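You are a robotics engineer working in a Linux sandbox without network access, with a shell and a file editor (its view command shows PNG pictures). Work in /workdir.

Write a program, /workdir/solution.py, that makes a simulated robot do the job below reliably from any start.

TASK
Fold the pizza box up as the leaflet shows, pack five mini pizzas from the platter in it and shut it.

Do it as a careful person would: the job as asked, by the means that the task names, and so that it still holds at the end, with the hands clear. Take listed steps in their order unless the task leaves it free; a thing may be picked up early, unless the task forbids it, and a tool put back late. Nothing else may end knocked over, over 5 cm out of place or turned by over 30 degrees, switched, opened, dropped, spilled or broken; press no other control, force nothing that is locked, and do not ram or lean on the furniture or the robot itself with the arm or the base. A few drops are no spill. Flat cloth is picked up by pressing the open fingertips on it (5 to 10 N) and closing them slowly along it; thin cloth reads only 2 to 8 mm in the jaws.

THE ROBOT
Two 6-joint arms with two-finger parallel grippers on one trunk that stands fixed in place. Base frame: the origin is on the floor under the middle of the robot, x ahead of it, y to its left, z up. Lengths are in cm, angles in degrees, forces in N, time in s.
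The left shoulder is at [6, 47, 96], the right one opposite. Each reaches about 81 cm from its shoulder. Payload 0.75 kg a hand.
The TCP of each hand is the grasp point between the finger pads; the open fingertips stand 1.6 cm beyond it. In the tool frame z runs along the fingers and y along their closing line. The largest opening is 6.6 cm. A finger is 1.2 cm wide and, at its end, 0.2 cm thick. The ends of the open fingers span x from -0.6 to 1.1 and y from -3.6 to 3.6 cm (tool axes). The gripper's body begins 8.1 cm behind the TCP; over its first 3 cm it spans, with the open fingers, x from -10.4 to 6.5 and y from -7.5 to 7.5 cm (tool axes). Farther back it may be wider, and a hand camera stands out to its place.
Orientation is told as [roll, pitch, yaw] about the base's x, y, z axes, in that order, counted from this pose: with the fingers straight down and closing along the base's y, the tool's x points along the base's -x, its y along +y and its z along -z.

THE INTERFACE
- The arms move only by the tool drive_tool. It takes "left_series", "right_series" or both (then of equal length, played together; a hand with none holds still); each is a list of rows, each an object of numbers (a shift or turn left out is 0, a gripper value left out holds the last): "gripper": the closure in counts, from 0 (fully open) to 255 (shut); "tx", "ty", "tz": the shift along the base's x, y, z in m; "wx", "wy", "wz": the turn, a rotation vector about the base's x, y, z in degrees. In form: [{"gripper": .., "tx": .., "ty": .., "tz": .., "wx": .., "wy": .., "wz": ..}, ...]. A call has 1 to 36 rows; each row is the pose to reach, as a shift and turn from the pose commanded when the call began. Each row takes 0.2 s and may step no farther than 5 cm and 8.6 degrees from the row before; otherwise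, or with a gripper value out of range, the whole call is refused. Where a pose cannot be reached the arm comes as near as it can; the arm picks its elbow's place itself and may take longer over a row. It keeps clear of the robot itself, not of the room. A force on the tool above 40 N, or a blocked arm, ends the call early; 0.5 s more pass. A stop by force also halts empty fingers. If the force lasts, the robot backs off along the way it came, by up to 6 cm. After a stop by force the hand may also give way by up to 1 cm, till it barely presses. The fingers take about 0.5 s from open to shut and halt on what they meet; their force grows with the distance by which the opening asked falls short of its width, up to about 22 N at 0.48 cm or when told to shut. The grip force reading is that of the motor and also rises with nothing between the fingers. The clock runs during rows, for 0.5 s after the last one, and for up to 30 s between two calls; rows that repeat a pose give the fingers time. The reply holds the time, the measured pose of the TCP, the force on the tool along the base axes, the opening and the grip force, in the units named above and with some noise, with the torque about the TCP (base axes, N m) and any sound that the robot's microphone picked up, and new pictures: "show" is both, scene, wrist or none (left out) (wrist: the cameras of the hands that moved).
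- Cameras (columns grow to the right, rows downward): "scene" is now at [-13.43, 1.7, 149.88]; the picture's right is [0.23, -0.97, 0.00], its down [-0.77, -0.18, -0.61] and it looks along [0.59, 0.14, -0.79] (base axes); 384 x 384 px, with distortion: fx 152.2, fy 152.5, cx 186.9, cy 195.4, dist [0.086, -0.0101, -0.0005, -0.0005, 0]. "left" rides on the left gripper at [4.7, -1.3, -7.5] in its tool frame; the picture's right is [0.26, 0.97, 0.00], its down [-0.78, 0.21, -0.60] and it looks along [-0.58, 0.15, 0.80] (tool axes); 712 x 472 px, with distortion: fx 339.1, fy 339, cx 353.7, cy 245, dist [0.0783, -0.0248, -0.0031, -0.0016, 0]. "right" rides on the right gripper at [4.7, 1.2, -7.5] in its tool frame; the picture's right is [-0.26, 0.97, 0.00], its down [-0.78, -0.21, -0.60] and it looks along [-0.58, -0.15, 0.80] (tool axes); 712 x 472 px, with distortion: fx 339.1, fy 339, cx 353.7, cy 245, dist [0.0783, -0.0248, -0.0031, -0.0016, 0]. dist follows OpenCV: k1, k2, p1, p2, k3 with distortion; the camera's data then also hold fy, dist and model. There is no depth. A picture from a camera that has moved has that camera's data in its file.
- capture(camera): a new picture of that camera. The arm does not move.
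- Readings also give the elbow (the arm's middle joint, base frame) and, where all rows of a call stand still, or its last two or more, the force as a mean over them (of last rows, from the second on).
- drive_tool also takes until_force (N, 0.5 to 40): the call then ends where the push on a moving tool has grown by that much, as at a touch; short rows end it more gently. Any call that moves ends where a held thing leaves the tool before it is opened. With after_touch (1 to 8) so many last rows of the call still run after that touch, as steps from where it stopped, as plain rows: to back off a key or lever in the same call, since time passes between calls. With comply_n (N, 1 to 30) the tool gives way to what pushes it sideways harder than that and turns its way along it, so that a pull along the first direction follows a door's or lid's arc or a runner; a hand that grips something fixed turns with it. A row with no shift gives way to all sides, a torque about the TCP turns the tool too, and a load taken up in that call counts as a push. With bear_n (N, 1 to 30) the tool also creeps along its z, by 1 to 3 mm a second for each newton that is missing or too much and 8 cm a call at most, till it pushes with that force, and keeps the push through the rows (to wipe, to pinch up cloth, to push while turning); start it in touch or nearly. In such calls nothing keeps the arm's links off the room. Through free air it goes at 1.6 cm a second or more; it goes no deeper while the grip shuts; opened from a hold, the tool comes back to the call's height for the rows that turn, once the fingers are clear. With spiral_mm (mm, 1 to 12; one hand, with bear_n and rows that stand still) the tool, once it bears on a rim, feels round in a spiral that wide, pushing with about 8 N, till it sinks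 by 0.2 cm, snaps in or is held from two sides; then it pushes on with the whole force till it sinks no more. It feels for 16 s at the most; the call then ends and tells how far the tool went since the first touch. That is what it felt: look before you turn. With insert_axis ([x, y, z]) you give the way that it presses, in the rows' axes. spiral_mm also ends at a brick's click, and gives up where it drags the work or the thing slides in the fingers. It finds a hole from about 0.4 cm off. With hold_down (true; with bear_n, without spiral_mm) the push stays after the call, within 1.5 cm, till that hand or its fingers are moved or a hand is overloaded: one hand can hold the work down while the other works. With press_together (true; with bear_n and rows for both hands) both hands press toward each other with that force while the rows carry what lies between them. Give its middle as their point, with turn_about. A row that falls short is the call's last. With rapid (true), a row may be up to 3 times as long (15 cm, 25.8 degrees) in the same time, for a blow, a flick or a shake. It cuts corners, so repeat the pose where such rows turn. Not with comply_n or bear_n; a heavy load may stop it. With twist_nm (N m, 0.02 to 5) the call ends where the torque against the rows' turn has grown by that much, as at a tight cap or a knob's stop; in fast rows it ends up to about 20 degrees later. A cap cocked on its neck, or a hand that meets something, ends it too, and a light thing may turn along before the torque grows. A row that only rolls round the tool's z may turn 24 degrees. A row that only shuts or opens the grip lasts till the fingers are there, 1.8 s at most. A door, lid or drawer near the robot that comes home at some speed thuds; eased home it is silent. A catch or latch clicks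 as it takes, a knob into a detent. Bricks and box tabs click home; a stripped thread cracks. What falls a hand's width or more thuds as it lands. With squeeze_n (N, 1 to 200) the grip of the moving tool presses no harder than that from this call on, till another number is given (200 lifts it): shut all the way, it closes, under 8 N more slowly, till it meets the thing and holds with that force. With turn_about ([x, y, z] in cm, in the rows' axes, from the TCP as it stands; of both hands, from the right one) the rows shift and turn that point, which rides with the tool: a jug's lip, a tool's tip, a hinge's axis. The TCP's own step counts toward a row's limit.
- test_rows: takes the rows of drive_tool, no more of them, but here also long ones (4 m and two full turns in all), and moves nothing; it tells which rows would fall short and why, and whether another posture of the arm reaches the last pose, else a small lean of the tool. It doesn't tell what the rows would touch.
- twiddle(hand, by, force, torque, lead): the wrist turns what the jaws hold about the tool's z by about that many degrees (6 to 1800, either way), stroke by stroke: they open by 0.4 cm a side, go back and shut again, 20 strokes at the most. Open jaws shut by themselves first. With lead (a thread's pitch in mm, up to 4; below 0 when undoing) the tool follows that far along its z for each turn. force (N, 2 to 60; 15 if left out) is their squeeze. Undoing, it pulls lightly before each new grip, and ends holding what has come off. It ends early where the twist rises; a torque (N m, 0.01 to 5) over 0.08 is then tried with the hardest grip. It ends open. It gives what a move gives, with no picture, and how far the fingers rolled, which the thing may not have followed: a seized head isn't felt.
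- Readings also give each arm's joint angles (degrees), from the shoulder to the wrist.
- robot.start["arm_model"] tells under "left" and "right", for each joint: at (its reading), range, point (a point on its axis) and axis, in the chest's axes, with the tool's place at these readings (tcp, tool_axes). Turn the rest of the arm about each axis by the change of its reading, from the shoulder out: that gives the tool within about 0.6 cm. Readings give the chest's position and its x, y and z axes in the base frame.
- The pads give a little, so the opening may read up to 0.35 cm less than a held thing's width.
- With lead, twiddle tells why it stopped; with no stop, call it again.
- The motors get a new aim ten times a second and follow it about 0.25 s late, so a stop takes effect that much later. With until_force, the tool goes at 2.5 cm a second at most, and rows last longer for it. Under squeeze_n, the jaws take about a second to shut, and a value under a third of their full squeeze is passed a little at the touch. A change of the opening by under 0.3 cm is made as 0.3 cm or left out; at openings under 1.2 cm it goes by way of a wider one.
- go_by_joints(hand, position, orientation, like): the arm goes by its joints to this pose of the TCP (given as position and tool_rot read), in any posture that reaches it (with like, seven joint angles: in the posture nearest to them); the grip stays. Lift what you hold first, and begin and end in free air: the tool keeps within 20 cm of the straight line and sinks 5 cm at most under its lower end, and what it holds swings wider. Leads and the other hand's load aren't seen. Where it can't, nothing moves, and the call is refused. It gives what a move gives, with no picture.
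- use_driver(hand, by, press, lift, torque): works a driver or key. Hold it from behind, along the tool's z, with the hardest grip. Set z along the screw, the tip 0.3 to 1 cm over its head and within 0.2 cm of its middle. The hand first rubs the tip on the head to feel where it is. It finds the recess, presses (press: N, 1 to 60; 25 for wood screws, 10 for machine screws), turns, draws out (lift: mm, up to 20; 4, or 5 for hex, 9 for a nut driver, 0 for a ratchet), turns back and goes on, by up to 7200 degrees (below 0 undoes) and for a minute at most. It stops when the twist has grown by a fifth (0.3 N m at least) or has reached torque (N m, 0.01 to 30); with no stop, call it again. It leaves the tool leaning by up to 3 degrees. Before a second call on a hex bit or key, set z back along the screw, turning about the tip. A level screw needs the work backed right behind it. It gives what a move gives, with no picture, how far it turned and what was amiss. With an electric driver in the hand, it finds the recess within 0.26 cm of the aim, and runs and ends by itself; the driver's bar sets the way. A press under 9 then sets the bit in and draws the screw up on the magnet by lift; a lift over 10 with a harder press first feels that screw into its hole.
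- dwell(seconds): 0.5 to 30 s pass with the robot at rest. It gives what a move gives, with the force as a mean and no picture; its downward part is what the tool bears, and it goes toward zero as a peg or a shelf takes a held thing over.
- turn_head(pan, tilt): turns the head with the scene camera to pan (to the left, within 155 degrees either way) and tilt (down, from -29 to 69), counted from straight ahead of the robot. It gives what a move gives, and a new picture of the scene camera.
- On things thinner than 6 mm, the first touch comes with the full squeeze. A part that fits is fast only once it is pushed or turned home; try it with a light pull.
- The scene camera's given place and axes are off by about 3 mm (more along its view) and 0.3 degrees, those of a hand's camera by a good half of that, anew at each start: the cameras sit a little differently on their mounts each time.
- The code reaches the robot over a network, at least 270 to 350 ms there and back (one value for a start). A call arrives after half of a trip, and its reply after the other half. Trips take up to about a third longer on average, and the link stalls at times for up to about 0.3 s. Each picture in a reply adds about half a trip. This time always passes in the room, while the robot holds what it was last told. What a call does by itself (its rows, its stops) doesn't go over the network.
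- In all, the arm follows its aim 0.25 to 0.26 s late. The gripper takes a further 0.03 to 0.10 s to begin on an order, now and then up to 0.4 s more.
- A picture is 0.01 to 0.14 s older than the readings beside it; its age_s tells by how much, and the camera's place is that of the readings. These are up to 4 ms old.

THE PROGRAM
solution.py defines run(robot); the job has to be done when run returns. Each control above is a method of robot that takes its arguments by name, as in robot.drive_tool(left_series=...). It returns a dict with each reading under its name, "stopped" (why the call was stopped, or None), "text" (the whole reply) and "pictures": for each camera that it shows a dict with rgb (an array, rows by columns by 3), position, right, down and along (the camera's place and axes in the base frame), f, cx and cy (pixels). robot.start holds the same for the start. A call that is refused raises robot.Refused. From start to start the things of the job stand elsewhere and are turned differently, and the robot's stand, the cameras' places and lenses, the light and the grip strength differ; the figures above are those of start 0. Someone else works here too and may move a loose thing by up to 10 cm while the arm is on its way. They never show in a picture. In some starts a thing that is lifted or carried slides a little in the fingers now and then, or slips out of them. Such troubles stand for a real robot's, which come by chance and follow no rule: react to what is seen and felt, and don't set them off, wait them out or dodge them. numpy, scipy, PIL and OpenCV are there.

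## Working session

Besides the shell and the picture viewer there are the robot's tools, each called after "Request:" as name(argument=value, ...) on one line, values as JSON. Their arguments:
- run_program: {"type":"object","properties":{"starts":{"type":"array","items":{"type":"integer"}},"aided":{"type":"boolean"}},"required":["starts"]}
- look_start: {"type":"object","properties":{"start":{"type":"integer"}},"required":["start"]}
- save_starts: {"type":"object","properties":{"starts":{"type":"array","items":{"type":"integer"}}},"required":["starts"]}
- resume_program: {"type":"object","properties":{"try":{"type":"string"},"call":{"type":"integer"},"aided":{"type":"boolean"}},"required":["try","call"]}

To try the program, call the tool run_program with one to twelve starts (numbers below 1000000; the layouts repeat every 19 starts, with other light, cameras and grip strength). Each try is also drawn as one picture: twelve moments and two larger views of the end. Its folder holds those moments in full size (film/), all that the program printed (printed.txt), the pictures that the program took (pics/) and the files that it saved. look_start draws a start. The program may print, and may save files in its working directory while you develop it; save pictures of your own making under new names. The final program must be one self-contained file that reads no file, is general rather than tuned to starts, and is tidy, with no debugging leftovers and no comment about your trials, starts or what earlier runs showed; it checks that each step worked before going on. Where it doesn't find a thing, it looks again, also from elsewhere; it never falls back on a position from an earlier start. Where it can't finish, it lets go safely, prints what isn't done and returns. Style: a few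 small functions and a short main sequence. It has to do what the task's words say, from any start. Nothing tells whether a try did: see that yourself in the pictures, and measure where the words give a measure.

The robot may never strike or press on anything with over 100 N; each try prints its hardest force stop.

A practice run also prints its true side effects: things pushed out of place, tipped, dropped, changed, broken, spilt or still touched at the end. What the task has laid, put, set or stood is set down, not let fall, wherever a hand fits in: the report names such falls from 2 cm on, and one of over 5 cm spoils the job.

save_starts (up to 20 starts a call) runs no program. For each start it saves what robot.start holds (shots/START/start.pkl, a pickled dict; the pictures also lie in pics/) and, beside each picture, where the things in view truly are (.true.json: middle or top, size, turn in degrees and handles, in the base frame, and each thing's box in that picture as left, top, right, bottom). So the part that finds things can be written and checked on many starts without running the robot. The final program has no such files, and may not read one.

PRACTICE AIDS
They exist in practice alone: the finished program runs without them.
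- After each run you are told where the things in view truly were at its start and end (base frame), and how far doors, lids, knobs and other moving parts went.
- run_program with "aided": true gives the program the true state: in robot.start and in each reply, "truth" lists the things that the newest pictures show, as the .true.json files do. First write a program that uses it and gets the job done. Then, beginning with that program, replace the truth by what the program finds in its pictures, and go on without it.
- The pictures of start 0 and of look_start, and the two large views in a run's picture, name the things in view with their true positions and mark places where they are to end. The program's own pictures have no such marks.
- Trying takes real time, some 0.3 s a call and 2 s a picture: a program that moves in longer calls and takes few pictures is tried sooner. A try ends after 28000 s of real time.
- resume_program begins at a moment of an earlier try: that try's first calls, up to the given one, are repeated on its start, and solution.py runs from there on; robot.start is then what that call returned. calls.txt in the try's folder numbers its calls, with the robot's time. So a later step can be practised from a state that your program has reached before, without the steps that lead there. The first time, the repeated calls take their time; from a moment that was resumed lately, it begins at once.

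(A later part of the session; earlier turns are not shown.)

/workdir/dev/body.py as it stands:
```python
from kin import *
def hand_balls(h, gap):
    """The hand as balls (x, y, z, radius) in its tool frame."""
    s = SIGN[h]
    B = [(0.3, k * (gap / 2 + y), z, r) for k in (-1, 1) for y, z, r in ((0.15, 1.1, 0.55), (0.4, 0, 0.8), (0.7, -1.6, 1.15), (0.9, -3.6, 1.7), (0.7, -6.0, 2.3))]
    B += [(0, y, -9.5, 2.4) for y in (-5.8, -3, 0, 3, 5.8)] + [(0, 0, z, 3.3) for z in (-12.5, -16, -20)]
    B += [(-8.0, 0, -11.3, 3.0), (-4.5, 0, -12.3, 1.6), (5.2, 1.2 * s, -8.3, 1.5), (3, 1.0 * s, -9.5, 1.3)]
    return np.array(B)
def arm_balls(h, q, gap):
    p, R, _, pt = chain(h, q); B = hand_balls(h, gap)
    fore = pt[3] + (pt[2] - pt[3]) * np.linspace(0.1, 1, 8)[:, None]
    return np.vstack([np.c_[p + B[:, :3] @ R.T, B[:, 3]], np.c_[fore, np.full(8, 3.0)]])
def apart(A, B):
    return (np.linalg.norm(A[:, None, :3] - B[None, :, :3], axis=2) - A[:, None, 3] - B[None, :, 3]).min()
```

```bash
cd /workdir/dev; cat arm.py logrobot.py devlib.py
```

```text
from kin import *
from track import *
OPEN = 6.6
GIVE = np.radians([0.75, 0.15, 0.15, 0.8, 0.4, 0.0])
class Trouble(Exception): pass

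def gravity(h, q):
    p, R, ax, pt = chain(h, q); tau = np.zeros(6)
    for m, c, k in ((0.8, (pt[1] + pt[2]) / 2, 2), (0.9, pt[2] * 0.45 + pt[3] * 0.55, 3), (0.75, pt[3] + R[:, 2] * 8, 6)):
        tau[:k] += m * 0.0981 * (ax[:, 1] * (c - pt)[:, 0] - ax[:, 0] * (c - pt)[:, 1])[:k]
    return tau

class Arm:
    def __init__(self, name, start):
        self.name, self.cal, self.way, self.gap = name, np.zeros(14), np.zeros(6), OPEN
        self.lost = False
        self.soft, self.trim, self.seen, self.push = np.ones((2, 6)), np.zeros(6), [], np.zeros(3)
        self.read(start); self.goal = self.q.copy(); self.cmd = fk(name, self.q + self.lead(self.q))
    def read(self, r):
        h = self.name; near = joints(r, h); q = ik(h, *readpose(r, h), near)
        self.q = near if q is None or np.abs(q - near).max() > 0.02 else q
        self.force, self.width = np.array(r[h + '_ft_force']), r[h + '_grip_width']
    def bias(self, q, cal=None):
        cal = self.cal if cal is None else cal; g = gravity(self.name, q)
        return cal[:6] + np.array([0, 0, cal[12] * (g[2] - 3.3), 0, cal[13] * g[4], 0])
    def pose(self, q=None):
        q = self.q if q is None else q
        return fk(self.name, q + self.bias(q))
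    def solve(self, p, R, near=None):
        q = ik(self.name, p, R, self.goal if near is None else near)
        return None if q is None else q - self.bias(q)
    def lead_parts(self, q, way):
        g = gravity(self.name, q)
        return np.radians([-0.148 * g * [0, 1, 1, 0, 0, 0], way * (np.abs(g) * [0, 0.112, 0.125, 0, 0, 0] + [0.1, 0, 0, 0.2, 0.19, 0.2])])
    def strain(self, q, push):
        p, R, ax, pt = chain(self.name, q)
        return GIVE * (np.cross(ax, p + R[:, 2] * 1.6 - pt) @ push) / 100
    def lead(self, q):
        return (self.lead_parts(q, self.way) * self.soft).sum(0) + self.trim
    def camera(self, pic, q, cal=None):
        cal = self.cal if cal is None else cal
        p0, R0_ = fk(self.name, q); p1, R1 = fk(self.name, q + self.bias(q, cal)); Rc, tc = campose(pic)
        return R1 @ expm(cal[9:12]) @ R0_.T @ ortho(Rc), p1 + R1 @ (R0_.T @ (tc - p0) + cal[6:9])

class Rig:
    def __init__(self, robot):
        self.robot, self.last = robot, robot.start
        self.arms = {h: Arm(h, robot.start) for h in SIGN}
    def take(self, r):
        self.last = r
        for a in self.arms.values():
            if a.name + '_position' in r: a.read(r)
        return r
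    def sync(self, a, p, R):
        r = self.take(self.robot.go_by_joints(hand=a.name, position=[float(x) for x in p], orientation=[float(x) for x in rpy_of(R)]))
        a.cmd, a.goal, a.trim, a.lost = (np.array(p, float), R), a.q.copy(), np.zeros(6), False
    def play(self, plans, **kw):
        """plans: arm -> [(joints, gap)], one entry for each row."""
        n = max(len(p) for p in plans.values()); poses = {}
        for a, plan in plans.items():
            poses[a] = []
            for q, gap, push in plan + plan[-1:] * (n - len(plan)):
                a.way = np.clip(a.way + (q + a.strain(q, push) - a.goal - a.strain(a.goal, a.push)) / np.radians(0.12), -1, 1); a.goal, a.push = q, push
                if push[2] < -9: a.way[1:3] = np.sign(a.strain(q, push)[1:3])
                a.gap = a.gap if gap is None else gap
                poses[a].append((*fk(a.name, q + a.lead(q) + a.strain(q, push)), a.gap))
        show = kw.pop('show', 'none'); fine = {a: [] for a in plans}
        for i in range(n):
            was = {a: poses[a][i - 1] if i else a.cmd for a in plans}
            k = int(max(max(np.linalg.norm(poses[a][i][0] - was[a][0]) / 4.8, np.linalg.norm(rotvec(poses[a][i][1] @ was[a][1].T)) / 0.145) for a in plans)) + 1
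            for a in plans:
                (p0, Ra), (p1, Rb, gap) = was[a][:2], poses[a][i]
                fine[a] += [(p0 + (p1 - p0) * j / k, expm(rotvec(Rb @ Ra.T) * j / k) @ Ra, gap) for j in range(1, k + 1)]
        poses, n = fine, len(fine[a])
        i = 0
        for _ in range(n // 36 + 6):
            series, j = {}, min(i + 36, n)
            for a in plans:
                (pc, Rc), part = a.cmd, poses[a][i:j]
                series[a.name + '_series'] = [dict(zip(('gripper', 'tx', 'ty', 'tz', 'wx', 'wy', 'wz'), map(float, (
                    np.clip(255 * (1 - gap / OPEN), 0, 255), *(p - pc) / 100, *np.degrees(rotvec(R @ Rc.T)))))) for p, R, gap in part]
            r = self.take(self.robot.drive_tool(**series, show=show if j == n else 'none', **kw))
            for a in plans: a.cmd = poses[a][j - 1][:2]
            short = [l for l in r['text'].split('\n') if 'out of reach' in l]
            if short:
                print('short:', short)
                for a in plans: a.lost = True
            if r['stopped']:
                go_on = 'left the tool' in r['stopped']; print('(left)' if go_on else r['stopped'][:99])
                for a in self.arms.values():
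                    if not (go_on and a in plans): a.goal, a.way, a.push = a.q.copy(), a.way * 0, np.zeros(3)
                    a.cmd = fk(a.name, a.q + (a.lead_parts(a.q, 0 * a.way) * a.soft).sum(0)); a.lost = True
                if not go_on: break
                j = i + int(r['stopped'].split('row ')[1].split()[0]) - 1
            i = j
            if i >= n: break
        return r

def line(a, poses, step=1.0, turn=5.0, start=None):
    """Rows through poses (p, R, gap or None), in straight lines."""
    q = a.goal if start is None else start; p0, R0_ = a.pose(q); plan = []; f0 = a.push
    for p, R, gap, *f in poses:
        f = np.array(f[0], float) if f else np.zeros(3)
        w = rotvec(R @ R0_.T); n = max(1, int(np.ceil(max(np.linalg.norm(p - p0) / step, np.linalg.norm(f - f0) / 8, np.degrees(np.linalg.norm(w)) / turn) - 1e-3)))
        for k in range(1, n + 1):
            was, q = q, a.solve(p0 + (p - p0) * k / n, expm(w * k / n) @ R0_, q)
            if not inlim(q) or np.abs(q - was).max() > 0.5: raise Trouble('%s hand cannot reach %s' % (a.name, np.round(p)))
            plan.append((q, gap, f0 + (f - f0) * k / n))
        p0, R0_, f0 = p, R, f
    return plan

def swing(a, q1, gap=None, start=None):
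    q0 = a.goal if start is None else start
    P = [fk(a.name, q0 + (q1 - q0) * s) for s in np.linspace(0, 1, 11)]
    d = max(max(np.linalg.norm(x[0] - y[0]) / 2.8, np.degrees(np.linalg.norm(rotvec(x[1] @ y[1].T))) / 6.0) for x, y in zip(P, P[1:]))
    n = max(1, int(np.ceil(d * 10)))
    return [(q0 + (q1 - q0) * k / n, gap, np.zeros(3)) for k in range(1, n + 1)]

def learn(a):
    """Refit how far the joints sag and stick, from a free move that has just ended."""
    a.seen.append((a.lead_parts(a.goal, a.way), ik(a.name, *a.cmd, a.goal) - a.q))
    for j in (1, 2):
        A = np.array([s[0][:, j] for s in a.seen]) / np.radians(0.2); y = np.array([s[1][j] for s in a.seen]) / np.radians(0.2)
        a.soft[:, j] = np.linalg.solve(A.T @ A + np.eye(2) * 25, A.T @ y + 25)

def tool(az, tilt, roll=0.0):
    """Fingers leaning by tilt from straight down toward azimuth az; at roll 0 the camera is underneath."""
    return rz(np.radians(az)) @ ry(-np.radians(tilt)) @ rz(np.radians(roll)) @ R0

def calibrate(rig, shots, box):
    """shots: (arm, joints, picture, fitted R, fitted t, information). box: x, y, z, yaw."""
    from scipy.optimize import least_squares
    arms = list(rig.arms.values())
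    sd = np.r_[np.radians([1, 1, 1, 2.5, 2.5, 2.5]), [0.2] * 3, np.radians([0.2] * 3), np.radians([0.1, 0.5])]
    def res(x):
        B = rz(x[3]); out = [(x[:4] - box) / [2, 2, 0.4, 0.1]]
        cal = {a: x[4 + 14 * i:18 + 14 * i] for i, a in enumerate(arms)}
        for a, q, pic, R, t, W in shots:
            Rc, tc = a.camera(pic, q, cal[a])
            out.append(W @ np.r_[rotvec(B.T @ Rc @ R.T), B.T @ (tc - x[:3]) - t])
        return np.concatenate(out + [cal[a] / sd for a in arms])
    s = least_squares(res, np.r_[box, np.zeros(28)], loss='soft_l1', f_scale=2.5, x_scale=np.r_[1, 1, 1, 0.02, sd, sd], max_nfev=25)
    for i, a in enumerate(arms): a.cal = s.x[4 + 14 * i:18 + 14 * i]
    return s.x[:4], s.fun[4:-28].reshape(-1, 6)

def weight(cov):
    floor = np.diag(np.r_[[np.radians(0.08)] * 3, [0.04] * 3] ** 2)
    return np.linalg.cholesky(np.linalg.inv(cov[:6, :6] + floor)).T
import pickle, cv2, threading, os, time, sys
class Log:
    def __init__(self, robot, limit=3000):
        self.r = robot; self.Refused = robot.Refused; self.start = robot.start; self.f = open('log.pkl', 'wb'); self.n = 0
        self.note = {}; self.t0 = time.time(); self.idle = time.time(); self.limit = limit
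        threading.Thread(target=self.watch, daemon=True).start()
        self.put('start', {}, robot.start)
    def watch(self):
        ev = threading.Event()
        while True:
            ev.wait(5)
            if (self.idle and time.time() - self.idle > 240) or time.time() - self.t0 > self.limit + 200:
                print('WATCHDOG', flush=True); os._exit(3)
    def put(self, name, kw, rep):
        rep = dict(rep); rep.pop('text', None) if name == 'capture' else None
        rep['pictures'] = {c: {**p, 'rgb': cv2.imencode('.jpg', p['rgb'], [1, 97, 7, 0x111111])[1]} for c, p in (rep.get('pictures') or {}).items()}
        pickle.dump(dict(n=self.n, name=name, kw=kw, rep=rep, note=self.note, real=time.time() - self.t0), self.f); self.f.flush(); self.note = {}; self.n += 1
    def __getattr__(self, name):
        def call(**kw):
            if time.time() - self.t0 > self.limit: raise SystemExit('real-time limit')
            self.idle = None
            try: rep = getattr(self.r, name)(**kw)
            finally: self.idle = time.time()
            self.put(name, kw, rep); return rep
        return call
np.set_printoptions(precision=2, suppress=True, linewidth=200)
SHORT = {'left side': 'side-', 'right side': 'side+', 'left front ear': 'fear-', 'right front ear': 'fear+', 'left back ear': 'bear-', 'right back ear': 'bear+',
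         'front wall': 'front', 'wall top': 'top', 'inner wall': 'inner', 'back wall': 'back', 'lid': 'lid', 'lid flap': 'flap', 'left lid wing': 'wing-', 'right lid wing': 'wing+'}
def tangles(r): return {SHORT[t['name'][10:]]: t['now'] for t in r.get('truth') or [] if t['name'][10:] in SHORT}
def tbox(r):
    T = {t['name']: t for t in r.get('truth') or []}
    if 'pizza box' not in T: return None
    b = T['pizza box']
    return np.array([*b['centre'][:2], b['centre'][2] - 0.1, np.radians(b['yaw'])]), b['tilt']
def W(box, p): return box[:3] + rz(box[3]) @ np.array(p, float)
def Bx(box, p): return rz(box[3]).T @ (p - box[:3])
def report(rig, box, tag=''):
    r = rig.last; tb = tbox(r); s = tag + ' |'
    for a in rig.arms.values():
        p, R = a.pose(); g, Rg = a.pose(a.goal); tip = np.array([0.3, 0, 1.6])
        s += ' %s tip %s err %s F %s w %.1f|' % (a.name[0], Bx(box, p + R @ tip), Bx(box, p + R @ tip) - Bx(box, g + Rg @ tip), np.round(a.force), a.width)
    if tb: s += ' box %s %.0f t%s' % (Bx(box, tb[0][:3]), np.degrees(tb[0][3] - box[3]), tb[1])
    print(rig.robot.n - 1, s, {k: round(v) for k, v in tangles(r).items() if abs(v) > 0.6}, r.get('sound') or '', flush=True)
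def devcal(rig, box):
    L, Rr = rig.arms['left'], rig.arms['right']; shots = []
    for a, s in ((L, 1), (Rr, -1)): rig.sync(a, [30, 32 * s, 102], R0)
    for a, s in ((L, 1), (Rr, -1)):
        for u, v, z, tilt, roll in ((0, 14, 19, 15, 0), (6, 8, 14, 10, 60), (-6, 6, 14, 20, -50), (3, 2, 9, 35, 15), (2, 10, 12, 5, 110), (-3, 10, 16, 25, -20)):
            p = W(box, [u, v * s, z]); d = p - shoulder(a.name)
            for extra in (0, 10, 20, 30):
                q = a.solve(p, tool(np.degrees(np.arctan2(d[1], d[0])), tilt + extra, roll * s))
                if inlim(q) and q[2] > 0.5: break
            else: continue
            plan = swing(a, q); r = rig.play({a: plan + plan[-1:]}, show='wrist'); learn(a)
            pic = r['pictures'][a.name]; Rc, tc = a.camera(pic, a.q); B = rz(box[3])
            R, t, _, info = fit(pic, B.T @ Rc, B.T @ (tc - box[:3]), {})
            if info['good'] > 40: shots.append((a, a.q.copy(), pic, R, t, weight(info['cov'])))
        rig.play({a: swing(a, a.solve(np.array([30, 28 * s, 98.]), tool(-40 * s, 10)))})
    box, res = calibrate(rig, shots, box)
    print('box', box, np.degrees(box[3]), 'res', np.sqrt((res ** 2).mean(1)))
    for a in (L, Rr): print(np.degrees(a.cal[:6]), a.cal[6:9], np.degrees(a.cal[9:]), a.soft[:, 1:3].ravel())
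    return box
def save(rig, box, name):
    pickle.dump((box, {h: dict(vars(a)) for h, a in rig.arms.items()}), open(name, 'wb'))
def low(R, gap=0.0, side=0):
    """Tool point of the lowest corner of the tip(s)."""
    ys = [s * (gap / 2 + t) for s in ((-1, 1) if side == 0 else (side,)) for t in (0, 0.25)]
    P = np.array([(x, y, 1.6) for x in (-0.2, 0.8) for y in ys]); z = P @ R[2]
    return P[z < z.min() + 0.03].mean(0)
def at(box, p, R, gap=0.0, side=0): return W(box, p) - R @ low(R, gap, side), R, gap
def report(rig, box, tag='', hands='lr'):
    r = rig.last; tb = tbox(r); s = tag + ' |'
    for a in rig.arms.values():
        if a.name[0] not in hands: continue
        p, R = a.pose(); g, Rg = a.pose(a.goal); tip = low(Rg, a.width, getattr(a, 'side', 0))
        s += ' %s %s e%s F%s w%.1f/%.0f|' % (a.name[0], Bx(box, p + R @ tip), Bx(box, p + R @ tip) - Bx(box, g + Rg @ tip), np.round(rz(box[3]).T @ a.force).astype(int), a.width, r.get(a.name + '_finger_force', 0))
    if tb: s += ' box %s %.0f t%s' % (np.round(Bx(box, tb[0][:3]), 1), np.degrees(tb[0][3] - box[3]), tb[1])
    snd = [l for l in r['text'].split('\n') if 'sound' in l or 'click' in l]
    print(rig.robot.n - 1, s, ' '.join('%s:%.0f' % (k, v) for k, v in sorted(tangles(r).items()) if abs(v) > 0.6), *snd, flush=True)
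def restore(rig, path):
    box, st = pickle.load(open(path, 'rb'))
    for h, a in rig.arms.items(): vars(a).update(st[h])
    return box
def unit(v): v = np.array(v, float); return v / np.linalg.norm(v)
def padtool(box, d, e, beta, gamma, flip=False):
    """Pads facing along d (box frame), ramp by beta, leaning along e by gamma. Returns R and the side of the pushing finger."""
    d, e, up = np.array([*d, 0.0]), np.array([*e, 0.0]), np.array([0, 0, 1.0]); b, g = np.radians([beta, gamma])
    n = d * np.cos(b) + up * np.sin(b); z = np.cos(g) * (d * np.sin(b) - up * np.cos(b)) + np.sin(g) * e
    s = 1 if (np.cross(n, z) @ e < 0) != flip else -1
    return rz(box[3]) @ np.array([np.cross(s * n, z), s * n, z]).T, -s

UP = np.array([0, 0, 1.0])
def v3(d): return np.array([d[0], d[1], 0.0])
def orient(box, d, e, phi, gamma, flip=False):
    """closing line along d (outward) raised by phi; fingers leaning along e by gamma, camera underneath. Returns R, side of outer finger."""
    d, e = v3(d), v3(e); f, g = np.radians([phi, gamma])
    n = d * np.cos(f) + UP * np.sin(f); z = np.cos(g) * (d * np.sin(f) - UP * np.cos(f)) + np.sin(g) * e
    s = 1 if (np.cross(n, z) @ e < 0) != flip else -1
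    return rz(box[3]) @ np.array([np.cross(s * n, z), s * n, z]).T, s
def padtip(gap, s, gamma): return np.array([0.3 + np.clip(gamma / 10, -0.5, 0.5), s * gap / 2, 1.6])
def put(box, p, R, pt, gap): return W(box, p) - R @ pt, R, gap
class Dev:
    def __init__(self, robot, limit, state=None):
        self.known = {}; self.robot = Log(robot, limit); self.rig = Rig(self.robot); self.L, self.R = self.rig.arms['left'], self.rig.arms['right']
        if state: self.box0, self.t0 = restore(self.rig, state)
        else:
            self.t0 = tbox(robot.start)[0]; self.box0 = devcal(self.rig, self.t0.copy()); self.rig.take(self.robot.capture(camera='scene'))
            save(self.rig, (self.box0, self.t0), 'state.pkl'); print('CAL DONE', self.robot.n - 1)
        self.box = self.box0.copy(); self.upd()
    def upd(self):
        tb = tbox(self.rig.last)
        if tb is not None: self.box[:] = self.box0 + (tb[0] - self.t0) * [1, 1, 0, 1]
        return self.box
    def ang(self, n): return self.angles().get(n, 0.0)
    def angles(self):
        self.known.update(tangles(self.rig.last)); return self.known
    def rep(self, tag, hands='lr'):
        self.angles()
        d = apart(*[arm_balls(a.name, a.q + a.bias(a.q), a.width) for a in (self.L, self.R)])
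        report(self.rig, self.box, tag + (' CLOSE %.1f' % d if d < 2 else ''), hands)
    def go(self, a, poses, tag, step=1.0, turn=5.0, **kw):
        r = self.rig.play({a: line(a, poses, step, turn)}, **kw); self.rep(tag, a.name[0]); return r
    def fly(self, moves, tag, **kw):
        for a in moves:
            if a.lost: self.rig.sync(a, *fk(a.name, a.goal + a.lead(a.goal)))
        r = self.rig.play({a: swing(a, self.must(a, p, R), g) for a, (p, R, g) in moves.items()}, **kw); self.rep(tag, ''.join(a.name[0] for a in moves)); return r
    def must(self, a, p, R):
        q = a.solve(p, R)
        if not inlim(q): raise Trouble('%s cannot reach %s' % (a.name, p))
        return q
    def azim(self, a, p):
        d = W(self.box, p) - shoulder(a.name); return np.degrees(np.arctan2(d[1], d[0]))
    def up(self, a, dz, gap=None):
        p, R = a.pose(a.goal); self.go(a, [(p + UP * dz, R, gap)], 'up', 1.5)
    def mark(self, name):
        save(self.rig, (self.box0, self.t0), name + '.pkl'); print('MARK', name, self.robot.n - 1, flush=True)
def Fb(box, f): return (rz(box[3]) @ np.array(f, float),)
def hold(D, a, u, v, f, tilt=38, daz=10):
    box = D.box; Rh = tool(D.azim(a, [u, v, 0]) + daz * SIGN[a.name], tilt); a.side = 0
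    D.fly({a: at(box, [u, v, 7], Rh)}, 'above')
    D.go(a, [at(box, [u, v, 1.0], Rh), at(box, [u, v, 0.3], Rh), at(box, [u, v, 0.3], Rh) + Fb(box, [0, 0, -f])], 'hold'); D.upd()
def lift(D, a, name, h, d, e, Ln, gamma, beta, pre, ths, release=True):
    box = D.upd(); h, d3 = np.array([*h, 0.15]), v3(d); F = lambda f: Fb(box, f)
    def arc(th):
        t = np.radians(th); return h + (d3 * np.cos(t) + UP * np.sin(t)) * Ln + (d3 * np.sin(t) - UP * np.cos(t)) * 0.15
    R, k = orient(box, d, e, -beta, gamma); a.side = k; G = 6.0; pt = padtip(G, k, gamma)
    P = lambda p, g=G: put(box, p, R, pt, g)
    D.fly({a: P(arc(0) + d3 * 0.6 + UP * 7)}, 'above')
    o = arc(0) + d3 * 0.55
    D.go(a, [P(o + UP), P(o), P(o) + F([0, 0, -3])], 'down')
    D.go(a, [P(arc(0)) + F(-d3 * pre - 3 * UP)] * 3, 'preload', 0.3)
    for th in ths:
        t = np.radians(th)
        D.go(a, [P(arc(th)) + F(-pre * (d3 * np.cos(t) + UP * np.sin(t) * 0.5))], 'arc %.0f' % th, 0.5)
        if th > 14 and D.ang(name) < 1.5: break
    p, _ = a.pose(a.goal); B = rz(box[3])
    if release: D.go(a, [(p + B @ (d3 * 0.5 + UP * 0.5), R, G), (p + B @ (d3 * 2.5 + UP * 0.5), R, G), (p + B @ (d3 * 2.5 + UP * 4), R, G)], 'release')
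    return D.ang(name) > 5
def pinch(D, a, name, h, d, e, Ln, gam, sq, press, phis):
    box = D.upd(); G = 6.5; c = np.array([*h, 0.3]) + v3(d) * (Ln + 0.45 - G)
    def pin(phi, G, z=0.0):
        R, k = orient(box, d, e, phi, gam); a.side = k
        return put(box, c + UP * z, R, padtip(G, -k, gam), G)
    D.fly({a: pin(-2.5, G, 6)}, 'pinch above')
    D.go(a, [pin(-2.5, G, 1), pin(-2.5, G), pin(-2.5, G) + Fb(box, [0, 0, -press])], 'pinch down')
    pp = lambda phi: pin(phi, 6.0)[:2] + (0.0,) + Fb(box, -press * UP - v3(d) * 3)
    D.go(a, [pp(-2.5)] * 3, 'pinch squeeze', squeeze_n=sq)
    for phi in phis:
        D.go(a, [pp(phi)], 'pinch %d' % phi, turn=3)
        if a.width < 3 or (phi > 8 and D.ang(name) < 1): break
    p, R = a.pose(a.goal); D.go(a, [(p, R, 6.6)] * 2 + [(p + UP * 5, R, 6.6)], 'open', squeeze_n=200)
    return D.ang(name) > 5

def sweep(D, a, name, h, d, e, Ln, gamma, top, beta=5, dwell=0, back=True):
    box = D.upd(); h, d3 = np.array([*h, 0.15]), v3(d)
    R, k = orient(box, d, e, -beta, gamma); a.side = k; G = 6.6; pt = padtip(G, k, gamma)
    P = lambda p, g=G: put(box, p, R, pt, g)
    def arc(th):
        t = np.radians(th); o = d3 * np.sin(t) - UP * np.cos(t); r = d3 * np.cos(t) + UP * np.sin(t)
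        return h + r * (Ln - 0.1) + o * 0.15 - UP * min(1.2, Ln * np.sin(t) - 0.15) if th < 85 else h + r * (Ln - 1.2) + o * 0.15
    th0 = D.ang(name); a0 = arc(min(th0, 80)) + d3 * 0.8; hi = a0 * [1, 1, 0] + UP * 8
    D.fly({a: P(hi)}, 'above')
    path = [P(a0)] + [P(arc(th)) for th in np.linspace(th0, top, int((top - th0) / 12) + 2)]
    D.go(a, path + path[-1:] * 2, 'push %d' % top)
    if dwell: D.rig.take(D.robot.dwell(seconds=dwell)); D.rep('dwell', '')
    if back: D.go(a, [P(arc(th) + (d3 * np.sin(np.radians(th)) - UP * np.cos(np.radians(th))) * 0.3) for th in np.linspace(top, 50, int((top - 50) / 15) + 2)[1:]] + [P(h + d3 * 4.5 + UP * 8)], 'back')
```

```bash
cd /workdir/dev; cat prim.py exp12.py exp14.py exp15.py; cat ../runs/024_start12/printed.txt
```

```text
def wall_frame(d, th):
    t = np.radians(th); d = v3(d)
    return d * np.cos(t) + UP * np.sin(t), d * np.sin(t) - UP * np.cos(t)
def stroke(D, a, name, h, d, e, Ln, gamma, top, beta=5, pre=6, k0=1.0, stops=(), far=None):
    box = D.upd(); h, d3 = np.array([*h, 0.15]), v3(d); th0 = max(D.ang(name), 0)
    if far: Rf, tf = frames(D.angles())[far[0]]; x = Rf @ np.array([*far[1], 0.0]) + tf - h; th0 = max(np.degrees(np.arctan2(x[2], x @ d3)), 0)
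    R, k = orient(box, d, e, -beta, gamma); a.side = k; G = 6.6; pt = padtip(G, k, gamma)
    P = lambda p, f=(0, 0, 0): put(box, p, R, pt, G) + Fb(box, f)
    r, o = wall_frame(d, th0); e0 = min((h + r * Ln + o * 0.15)[2] - (-0.0 if th0 < 3 else 0.05), 1.2)
    def tip(th):
        r, o = wall_frame(d, th); eng = np.interp(th, [50, 85], [e0, 1.2])
        return h + r * Ln + o * 0.15 - eng * (UP + d3 * np.tan(np.radians(beta)) if th < 90 - beta else r)
    def force(th):
        r, o = wall_frame(d, th)
        return -r * np.interp(th, [35, 70], [pre, 0]) - o * k0 * np.interp(th - th0, [0, 15, 145], [0, 3.5, 10])
    a0 = tip(th0) + d3 * 0.7; dn = -UP * (7 if th0 < 3 else 0)
    D.fly({a: P(a0 * [1, 1, 0] + UP * 7)[:3]}, 'above')
    if th0 < 3:
        t0, f0 = tip(th0), force(th0)
        D.go(a, [P(a0 + UP), P(a0), P(a0 - UP * 0.2), P(t0 - UP * 0.2), P(t0 - UP * 0.2, f0)] + [P(t0 + UP * z, f0) for z in np.linspace(-0.2, 0.6, 9)], 'engage'); th0 = np.degrees(0.6 / Ln)
    else: D.go(a, [P(a0 + UP), P(a0), P(tip(th0)), P(tip(th0), force(th0)), P(tip(th0), force(th0))], 'engage')
    for t in (*stops, top):
        path = [P(tip(th), force(th)) for th in np.linspace(th0 if t == (*stops, top)[0] else was, t, int((t - (th0 if t == (*stops, top)[0] else was)) / 8) + 2)[1:]]; was = t
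        D.go(a, path + path[-1:], 'push %d' % t)
    r, o = wall_frame(d, top); rest = max(0.56 * (top - 12), 0)
    back = [P(tip(th) + wall_frame(d, th)[1] * 0.3) for th in np.linspace(top, max(rest - 10, 60), 5)[1:]] if top > 75 else [P(tip(top) + d3 * 2.5)]
    D.go(a, back + [(back[-1][0] + UP * 5, R, G)], 'back', 1.5)
def ear(D, a, s, m, gamma, top=145, beta=0, stops=()):
    box = D.upd(); k_ = '-+'[s > 0]; name = 'fb'[m > 0] + 'ear' + k_; d = (s, 0)
    r, o = wall_frame(d, D.ang('side' + k_)); e = np.array([0, m, 0.0]); h = np.array([s * 9.65, m * 9.83, 0.15]) + r * 2.7
    R, k = orient(box, d, (0, -m), -beta, gamma); a.side = -k
    def pose(psi, off=0.0, rho=3.9, dz=0.0):
        t = np.radians(psi); n = e * np.sin(t) + o * np.cos(t)
        p = h + (e * np.cos(t) - o * np.sin(t)) * rho + n * (0.15 + off + np.interp(psi, [0, 60, 90, 140], [0.9, 0.8, 0.5, 0.25]))
        gap = np.clip((h - p) @ o + 0.7, 0, 6.6)
        return put(box, p + UP * dz, R, np.array([0.3, -k * gap / 2, 1.6]), gap)
    psi0 = D.ang(name)
    D.fly({a: pose(psi0, 1.0, dz=5)}, 'above')
    D.go(a, [pose(psi0, 1.0)], 'down'); was = psi0
    for t in (*stops, top):
        path = [pose(x) for x in np.linspace(was, t, int((t - was) / 10) + 2)]; was = t
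        D.go(a, path + path[-1:] * 2, 'ear %d' % t)
    D.go(a, [pose(x, 0.3) for x in np.linspace(top, top / 2 - 5, 5)[1:]] + [pose(top / 2 - 5, 0.5, dz=5)], 'back', 1.5)
def unhold(D, a, u=0, v=None):
    p, R = a.pose(a.goal); D.go(a, [(p, R, None), (p + UP * 8, R, None)], 'unhold', 2)


def roll(D, a, gamma, way, beta=27, u=0.0, approach=True, fmax=24):
    box = D.upd(); A = D.angles(); al0, ps0 = A.get('front', 0), A.get('top', 0) + A.get('inner', 0)
    def pose(al, ps, beta, off=0.0, dz=0.0, gap=None, f=0.0):
        top = min(max(ps / 2, ps - 12), 90); Rf, tf = frames(dict(front=al, top=top, inner=ps - top))['inner']
        p = Rf @ np.array([u, -19.2, -0.15 - off]) + tf; R, k = orient(box, (0, -1), (1, 0), -beta, gamma); a.side = -k
        o = wall_frame((0, -1), al)[1]
        g = np.clip((0.25 - (p - [0, -10.16, 0.15]) @ o) / np.sin(np.radians(al + beta)), 4.4 if ps < 91 else 0, 6.6) if gap is None else gap
        return put(box, p + UP * dz, R, padtip(g, -k, gamma), g) + Fb(box, Rf[:, 2] * f)
    if approach:
        D.fly({a: pose(al0, ps0, beta, 1.8, 4)[:3]}, 'above')
        D.go(a, [pose(al0, ps0, beta, 1.8), pose(al0, ps0, beta, 0.5)] + [pose(al, ps0, beta, 0.4, f=2) for al in np.linspace(al0, way[0][0], 4)], 'wall up')
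    for al, ps, b in way:
        D.go(a, [pose(al, ps, b, np.interp(ps, [0, 100], [0.3, 0]), f=5 if ps < 140 else 0)], 'roll %d %d' % (al, ps), 0.6)
        if a.force[2] > fmax: return False
    if ps < 180: return True
    p = pose(90, 180, 0, gap=1.0)
    D.go(a, [p[:2] + (0.0,)] * 4, 'squeeze')
    D.go(a, [p[:2] + (3.0,)] * 3, 'open')
    D.go(a, [(p[0] + UP * 7, p[1], 3.0)], 'up', 1.5, show='both')
    return True

def grasp(D, a, s, v, gamma, th=93, press=6):
    box = D.upd(); R, k = orient(box, (s, 0), (0, -1), th - 90, gamma); a.side = 0
    P = lambda du, z, g, f=0: put(box, [s * (9.65 + du), v, z], R, np.array([0.3, 0, 1.6]), g) + Fb(box, [0, 0, -f])
    D.fly({a: P(0.8, 8, 5.0)[:3]}, 'above')
    D.go(a, [P(0.8, 1.3, 5.0), P(0.4, 1.3, 3.0), P(0.1, 1.3, 1.5), P(-0.05, 1.3, 0.0), P(-0.05, 1.3, 0.0), P(-0.05, 1.3, 0.0), P(-0.05, 1.3, 0.0, press)], 'grasp')
def ungrasp(D, a, s):
    p, R = a.pose(a.goal); out = rz(D.box[3]) @ np.array([s * 0.8, 0, 0])
    D.go(a, [(p, R, 0.0), (p, R, 2.0), (p + out, R, 5.0), (p + out, R, 5.0), (p + out + UP * 7, R, 5.0)], 'ungrasp', 1.5)

def tuck(D, a, gamma, steps, u=0.0):
    box = D.box
    for z, beta, g, kw in steps:
        R, k = orient(box, (0, -1), (1, 0), -beta, gamma); a.side = -k
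        p = put(box, [u, -10.31 + (5 - z) * np.tan(np.radians(min(beta, 0))), z], R, padtip(g if g else a.width + 0.1, k, gamma), g)
        D.go(a, [p] * 2, 'tuck %.1f %d %.1f' % (z, beta, g), 0.4, 3, **kw)
def run(robot):
    D = Dev(robot, 1500, '/workdir/runs/018_start12/pinched.pkl'); L, Rr, box = D.L, D.R, D.box
    hold(D, Rr, 0, -7, 24)
    stroke(D, L, 'side-', (-9.65, 5), (-1, 0), (0, -1), 4.8, 20, 150)
    stroke(D, L, 'side+', (9.65, 7), (1, 0), (0, -1), 4.8, 25, 155)
    D.fly({L: at(box, [0, 14, 14], tool(-90, 25), 6.6)}, 'away', show='both'); D.mark('sides')
    if min(D.ang('side+'), D.ang('side-')) < 60: return
    ear(D, L, 1, 1, 15, stops=(90,)); ear(D, L, -1, 1, 10, 160)
    D.fly({L: at(box, [0, 14, 14], tool(-90, 25), 6.6)}, 'away', show='both'); D.mark('bears')
    unhold(D, Rr); D.fly({Rr: at(box, [0, -18, 14], tool(80, 25), 6.6)}, 'away', show='both')
    hold(D, L, 0, 5, 18, 30)
    ear(D, Rr, -1, -1, 15); ear(D, Rr, 1, -1, 30)
    D.fly({Rr: at(box, [0, -18, 14], tool(80, 25), 6.6)}, 'away', show='both'); D.mark('fears')
    if min(D.ang('fear+'), D.ang('fear-')) < 55: return
    far = ('inner', (0, -20.2))
    for top in (35, 100): stroke(D, Rr, 'front', (0, -10.16), (0, -1), (1, 0), 10.04, 5, top, beta=20, pre=4, k0=0.5, far=far)
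    D.mark('front')
    if D.ang('front') > 25: roll(D, Rr, 5); D.mark('rolled')
def run(robot):
    D = Dev(robot, 1500, '/workdir/runs/020_start12/fears.pkl'); L, Rr, box = D.L, D.R, D.box
    D.known.update({'side+': 71, 'side-': 74})
    far = ('inner', (0, -20.2))
    for _ in range(3):
        stroke(D, Rr, 'front', (0, -10.16), (0, -1), (1, 0), 10.04, 5, 88, beta=20, pre=4, k0=0.5, far=far)
        if D.ang('front') > 25: break
    else: return
    unhold(D, L); grasp(D, L, 1, 4, 25); D.mark('front')
    roll(D, Rr, 5, [(88, 20, 27), (88, 50, 27), (88, 70, 27), (88, 82, 27)]); D.mark('roof')
    ungrasp(D, L, 1); grasp(D, L, -1, 4, 25); D.mark('second')
    roll(D, Rr, 5, [(88, 95, 26), (88, 110, 24), (89, 122, 20), (90, 135, 15), (90, 150, 10), (90, 165, 5), (90, 180, 0)], approach=False)
    ungrasp(D, L, -1); D.fly({L: at(box, [0, 14, 14], tool(-90, 25), 6.6), Rr: at(box, [0, -20, 14], tool(80, 25), 6.6)}, 'away', show='both'); D.mark('rolled')
def run(robot):
    D = Dev(robot, 1500, '/workdir/runs/022_start12/second.pkl'); L, Rr, box = D.L, D.R, D.box
    roll(D, Rr, 5, [(88, 95, 26), (89, 120, 20), (90, 130, 15)], approach=False)
    z = 1.9
    tuck(D, Rr, 12, [(z, 5, 3.0, {}), (z + 0.1, -12, 3.0, {})] + [(z + 0.1, b, 0, {}) for b in (-12, -6, 0, 5, 10, 15, 5, 0, -6, -12, 0)] + [(z, 0, 3, {}), (8, 0, 3, {})])
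    ungrasp(D, L, -1); D.fly({L: at(box, [0, 14, 14], tool(-90, 25), 6.6), Rr: at(box, [0, -20, 14], tool(80, 25), 6.6)}, 'away', show='both'); D.mark('rolled')
1 roll 88 95 | r [ 0.05 -6.06  4.94] e[ 0.05  0.03 -0.09] F[-5 -4  5] w4.9/1| box [-0.1 -0.5  0.1] -1 t0 bear+:75 fear-:90 front:90 inner:10 side+:89 side-:92 top:85
2 roll 89 120 | r [ 0.18 -6.4   3.46] e[ 0.18 -0.04  0.08] F[-6 -4  7] w4.4/1| box [-0.1 -0.5  0.1] -1 t0 bear+:75 fear-:90 front:90 inner:21 side+:90 side-:92 top:98
3 roll 90 130 | r [ 0.19 -6.76  2.91] e[ 0.19 -0.11  0.13] F[-7 -5  8] w3.9/1| box [-0.1 -0.5  0.1] -1 t0 bear+:75 fear-:90 front:90 inner:32 side+:90 side-:92 top:98
(left)
5 tuck 1.9 5 3.0 | r [ 0.26 -7.17  2.3 ] e[0.26 0.05 0.13] F[-6 -8  6] w3.0/2| box [-0.1 -0.6  0.1] -1 t0 bear+:74 fear-:90 front:90 inner:46 side+:90 side-:92 top:98
6 tuck 2.0 -12 3.0 | r [ 0.21 -7.5   1.59] e[0.21 0.31 0.26] F[-4 -8  6] w2.9/1| box [-0.1 -0.6  0.1] -1 t0 bear+:74 fear-:90 front:90 inner:57 side+:90 side-:92 top:98
7 tuck 2.0 -12 0.0 | r [ 0.24 -7.97  1.65] e[0.24 0.13 0.26] F[-5 -8  7] w2.3/23| box [-0.1 -0.6  0.2] -1 t0 bear+:74 fear-:90 front:90 inner:79 side+:90 side-:92 top:84
8 tuck 2.0 -6 0.0 | r [ 0.42 -9.11  1.93] e[ 0.42 -0.25  0.11] F[ 9 11 -3] w0.9/23| box [ 0.  -0.4  0.1] -1 t0 bear+:74 fear-:90 front:90 inner:111 side+:90 side-:92 top:69
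9 tuck 2.0 0 0.0 | r [ 0.07 -9.35  1.95] e[ 0.07 -0.07 -0.05] F[ 8 10 -3] w0.8/23| box [-0.1 -0.6  0.2] -2 t0 bear+:74 fear-:90 front:90 inner:112 side+:89 side-:92 top:68
10 tuck 2.0 5 0.0 | r [-0.   -9.32  1.98] e[-0.   -0.04 -0.11] F[ 8  9 -3] w0.9/24| box [-0.2 -0.7  0.2] -2 t0 bear+:74 fear-:90 front:90 inner:112 side+:89 side-:92 top:68
11 tuck 2.0 10 0.0 | r [-0.03 -9.32  2.01] e[-0.03 -0.04 -0.17] F[ 6  9 -1] w1.1/23| box [-0.2 -0.7  0.2] -2 t0 bear+:74 fear-:90 front:90 inner:112 side+:89 side-:92 top:66
12 tuck 2.0 15 0.0 | r [-0.03 -9.1   2.17] e[-0.03 -0.01 -0.16] F[ 6  9 -4] w1.3/23| box [-0.2 -0.7  0.2] -2 t0 bear+:74 fear-:90 front:90 inner:111 side+:89 side-:92 top:62
13 tuck 2.0 5 0.0 | r [ 0.18 -9.16  1.95] e[ 0.18 -0.19 -0.16] F[-6 -8  5] w1.0/23| box [ 0.  -0.6  0.2] -2 t0 bear+:74 fear-:90 front:90 inner:108 side+:89 side-:92 top:70
14 tuck 2.0 0 0.0 | r [ 0.22 -9.21  1.85] e[ 0.22 -0.05 -0.15] F[-6 -9  4] w0.9/23| box [ 0.  -0.6  0.2] -2 t0 bear+:74 fear-:90 front:90 inner:108 side+:89 side-:92 top:70
15 tuck 2.0 -6 0.0 | r [ 0.13 -9.4   1.81] e[ 0.13  0.13 -0.08] F[-6 -7  4] w0.9/23| box [-0.1 -0.7  0.2] -2 t0 bear+:74 fear-:90 front:90 inner:109 side+:88 side-:92 top:71
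16 tuck 2.0 -12 0.0 | r [ 0.09 -9.31  1.76] e[0.09 0.39 0.02] F[-5 -7  3] w1.1/23| box [-0.1 -0.7  0.2] -2 t0 bear+:74 fear-:90 front:90 inner:109 side+:88 side-:92 top:71
17 tuck 2.0 0 0.0 | r [ 0.05 -9.41  1.75] e[ 0.05 -0.21 -0.25] F[ 7  8 -3] w0.8/24| box [-0.1 -0.7  0.2] -2 t0 bear+:74 fear-:90 front:90 inner:111 side+:88 side-:92 top:69
18 tuck 1.9 0 3.0 | r [-0.05 -7.32  1.47] e[-0.05 -0.14 -0.43] F[-4 -8  1] w3.0/4| box [-0.1 -0.7  0.2] -2 t0 bear+:74 fear-:90 front:88 inner:87 side+:88 side-:92 top:66
19 tuck 8.0 0 3.0 | r [-0.03 -7.32  7.88] e[-0.03 -0.05 -0.12] F[ 2  2 -5] w2.9/0| box [ 0.1 -0.6  0.3] -1 t1 back:1 bear+:74 fear-:90 front:53 inner:58 side+:82 side-:92 top:50
20 ungrasp | l [-7.88  4.82  7.61] e[-0.11  0.2  -0.27] F[ 1  0 -4] w5.0/0| box [ 0.1 -0.6  0.2] -1 t0 bear+:74 fear-:80 front:52 inner:57 side+:80 side-:81 top:50
23 away | l [ 0.17 14.04 13.94] e[ 0.17  0.04 -0.06] F[ 1 -1 -4] w6.6/0| r [ -3.38 -19.31  14.11] e[-0.04  0.01  0.11] F[ 7  5 -1] w6.5/0| box [ 0.1 -0.6  0.2] -1 t0 bear+:74 bear-:84 fear+:80 fear-:80 front:52 inner:57 top:50
MARK rolled 23
```

```bash
cd /workdir
ls runs/024_start12 runs/024_start12/pics runs/024_start12/film tmp | head -80; cat shots/12/pics/000_scene.true.json | head -c 3500
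```

```text
runs/024_start12:
calls.txt
film
film.png
log.pkl
pics
printed.txt
rolled.pkl
solution.py

runs/024_start12/film:
00_242s.png
01_242s.png
02_255s.png
03_255s.png
04_255s.png
05_270s.png
06_270s.png
07_287s.png
08_287s.png
09_287s.png
10_288s.png
11_288s.png

runs/024_start12/pics:
143_left.json
143_left.png
143_right.json
143_right.png
143_scene.json
143_scene.png

tmp:
a.png
all.png
an2.pkl
{"time_s": 0.0, "things": [{"name": "pizza box", "centre": [40.1, 6.6, 74.1], "size": [19.3, 20.3, 0.3], "yaw": -1.0, "tilt": 0, "foot_top_z": [74.0, 74.3], "box": [146, 170, 181, 198]}, {"name": "mini pizza", "centre": [35.9, -25.5, 76.0], "size": [5.4, 5.3, 1.6], "yaw": -84.0, "tilt": 0, "foot_top_z": [75.2, 76.8], "box": [210, 177, 219, 186]}, {"name": "pizza box inside", "top": [40.1, 6.8, 74.3], "size": [16.6, 16.6], "yaw": -1.0}, {"name": "mini pizza", "centre": [43.7, -29.0, 76.0], "size": [5.4, 5.3, 1.6], "yaw": 136.0, "tilt": 0, "foot_top_z": [75.2, 76.8], "box": [213, 167, 222, 175]}, {"name": "mini pizza", "centre": [28.6, -31.5, 76.0], "size": [5.4, 5.3, 1.6], "yaw": -14.0, "tilt": 0, "foot_top_z": [75.2, 76.8], "box": [223, 186, 232, 195]}, {"name": "mini pizza", "centre": [44.2, -38.4, 76.0], "size": [5.4, 5.3, 1.6], "yaw": 66.0, "tilt": 0, "foot_top_z": [75.2, 76.8], "box": [227, 165, 235, 173]}, {"name": "mini pizza", "centre": [36.4, -35.0, 76.0], "size": [5.4, 5.3, 1.6], "yaw": -154.0, "tilt": 0, "foot_top_z": [75.2, 76.8], "box": [225, 175, 234, 183]}, {"name": "pizza box left front ear", "centre": [27.9, -5.9, 74.1], "handles": [[28.8, -8.2, 74.1]], "moves": "turns", "axis": [-1.0, 0.02, 0.0], "pivot": [27.9, -3.0, 74.1], "now": -0.0, "shut_open": [90.0, 0.0], "box": [180, 194, 191, 201]}, {"name": "pizza box left side", "centre": [28.1, 6.8, 74.1], "moves":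 "turns", "axis": [0.02, 1.0, 0.0], "pivot": [30.5, 6.8, 74.1], "now": 0.0, "shut_open": [90.0, 0.0], "box": [147, 195, 181, 205]}, {"name": "pizza box front wall", "centre": [39.9, -6.0, 74.1], "moves": "turns", "axis": [-1.0, 0.02, 0.0], "pivot": [40.0, -3.6, 74.1], "now": -0.0, "shut_open": [90.0, 0.0], "box": [178, 169, 188, 195]}, {"name": "pizza box wall top", "centre": [39.9, -8.7, 74.1], "moves": "turns", "axis": [-1.0, 0.02, 0.0], "pivot": [39.9, -8.4, 74.1], "now": -0.0, "shut_open": [90.0, 0.0], "box": [186, 176, 190, 194]}, {"name": "pizza box inner wall", "centre": [39.9, -11.4, 74.1], "handles": [[39.8, -13.0, 74.1]], "moves": "turns", "axis": [-1.0, 0.02, 0.0], "pivot": [39.9, -9.0, 74.1], "now": 0.0, "shut_open": [90.0, 0.0], "box": [187, 169, 197, 193]}, {"name": "pizza box left back ear", "centre": [28.3, 19.3, 74.1], "handles": [[29.3, 21.3, 74.1]], "moves": "turns", "axis": [1.0, -0.02, 0.0], "pivot": [28.2, 16.6, 74.1], "now": 0.0, "shut_open": [90.0, 0.0], "box": [137, 198, 147, 206]}, {"name": "pizza box right front ear", "centre": [52.0, -6.3, 74.1], "handles": [[51.5, -8.6, 74.1]], "moves": "turns", "axis": [-1.0, 0.02, 0.0], "pivot": [52.1, -3.4, 74.1], "now": -0.0, "shut_open": [90.0, 0.0]}, {"name": "pizza box back wall", "centre": [40.3, 19.2, 74.1], "moves": "turns", "axis": [1.0, -0.02, 0.0], "pivot": [40.3, 16.8, 74.1], "now": -0.0, "shut_open": [90.0, 0.0], "box": [138, 173, 147, 199]}, {"name": "pizza box right side", "centre": [52.2, 6.4, 74.1], "moves": "turns", "axis": [-0.02, -1.0, 0.0], "pivot": [49.8, 6.5, 74.1], "now": 0.0, "shut_open": [90.0, 0.0], "box": [148, 166, 177, 173]}]}
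```

View /workdir/start0/pics/000_scene.png

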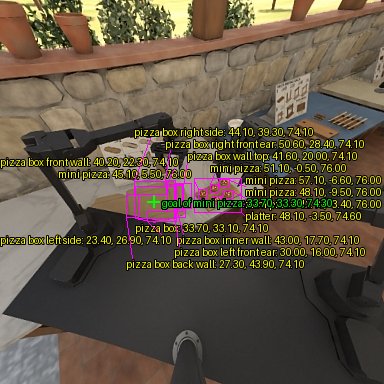

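```bash
cd /workdir; python3 dev/mont.py tmp/a.png 2 1 0 runs/024_start12/pics/143_left.png runs/024_start12/pics/143_right.png runs/024_start12/film/05_270s.png runs/024_start12/film/10_288s.png; cat dev/mont.py dev/build.sh dev/rd.py; tail -30 runs/024_start12/calls.txt
```

```text
import sys,cv2,numpy as np,os
# mont.py out cols scale flip files...
out,cols,scale,flip=sys.argv[1],int(sys.argv[2]),float(sys.argv[3]),int(sys.argv[4])
ims=[]
for f in sys.argv[5:]:
    im=cv2.imread(f)
    if flip and 'scene' not in f and 'film' not in f: im=im[::-1,::-1].copy()
    im=cv2.resize(im,None,fx=scale,fy=scale,interpolation=cv2.INTER_AREA if scale<1 else cv2.INTER_CUBIC)
    cv2.putText(im,os.path.basename(f)[:-4],(4,14),0,0.5,(0,255,255),1)
    ims.append(im)
H=max(i.shape[0] for i in ims);W=max(i.shape[1] for i in ims)
rows=(len(ims)+cols-1)//cols
M=np.zeros((rows*H,cols*W,3),np.uint8)
for k,im in enumerate(ims): M[k//cols*H:k//cols*H+im.shape[0],k%cols*W:k%cols*W+im.shape[1]]=im
cv2.imwrite(out,M)
#!/bin/bash
cd /workdir/dev; cat kin.py body.py box.py track.py arm.py logrobot.py devlib.py "$@" | grep -v -E '^from (kin|box|track|arm) import' > ../solution.py; cd ..; python3 -c "import solution"
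import pickle, cv2, glob, numpy as np
def rundir(n): return sorted(glob.glob(f"/workdir/runs/{int(n):03d}_*" if str(n).isdigit() else "/workdir/runs/" + n))[-1]
def readlog(n, pics=True):
    L = []
    with open(rundir(n) + '/log.pkl', 'rb') as f:
        while True:
            try: e = pickle.load(f)
            except (EOFError, pickle.UnpicklingError): break
            if pics:
                for p in e['rep']['pictures'].values(): p['rgb'] = cv2.imdecode(p['rgb'], 1)
            L.append(e)
    return L
76 232.5 s drive_tool
77 234.2 s drive_tool
78 235.7 s drive_tool
79 236.9 s drive_tool
80 239.7 s drive_tool
81 242.2 s drive_tool
82 245.6 s drive_tool
83 246.8 s drive_tool
84 248.3 s drive_tool
85 249.8 s drive_tool
86 251.5 s drive_tool
87 253.1 s drive_tool
88 255.4 s drive_tool
89 256.6 s drive_tool
90 258.2 s drive_tool
91 259.6 s drive_tool
92 261.1 s drive_tool
93 262.5 s drive_tool
94 264.0 s drive_tool
95 265.9 s drive_tool
96 267.3 s drive_tool
97 268.8 s drive_tool
98 270.2 s drive_tool
99 272.0 s drive_tool
100 274.2 s drive_tool
101 278.5 s drive_tool
102 281.3 s drive_tool
103 282.3 s go_by_joints
104 283.4 s go_by_joints
105 287.4 s drive_tool
```

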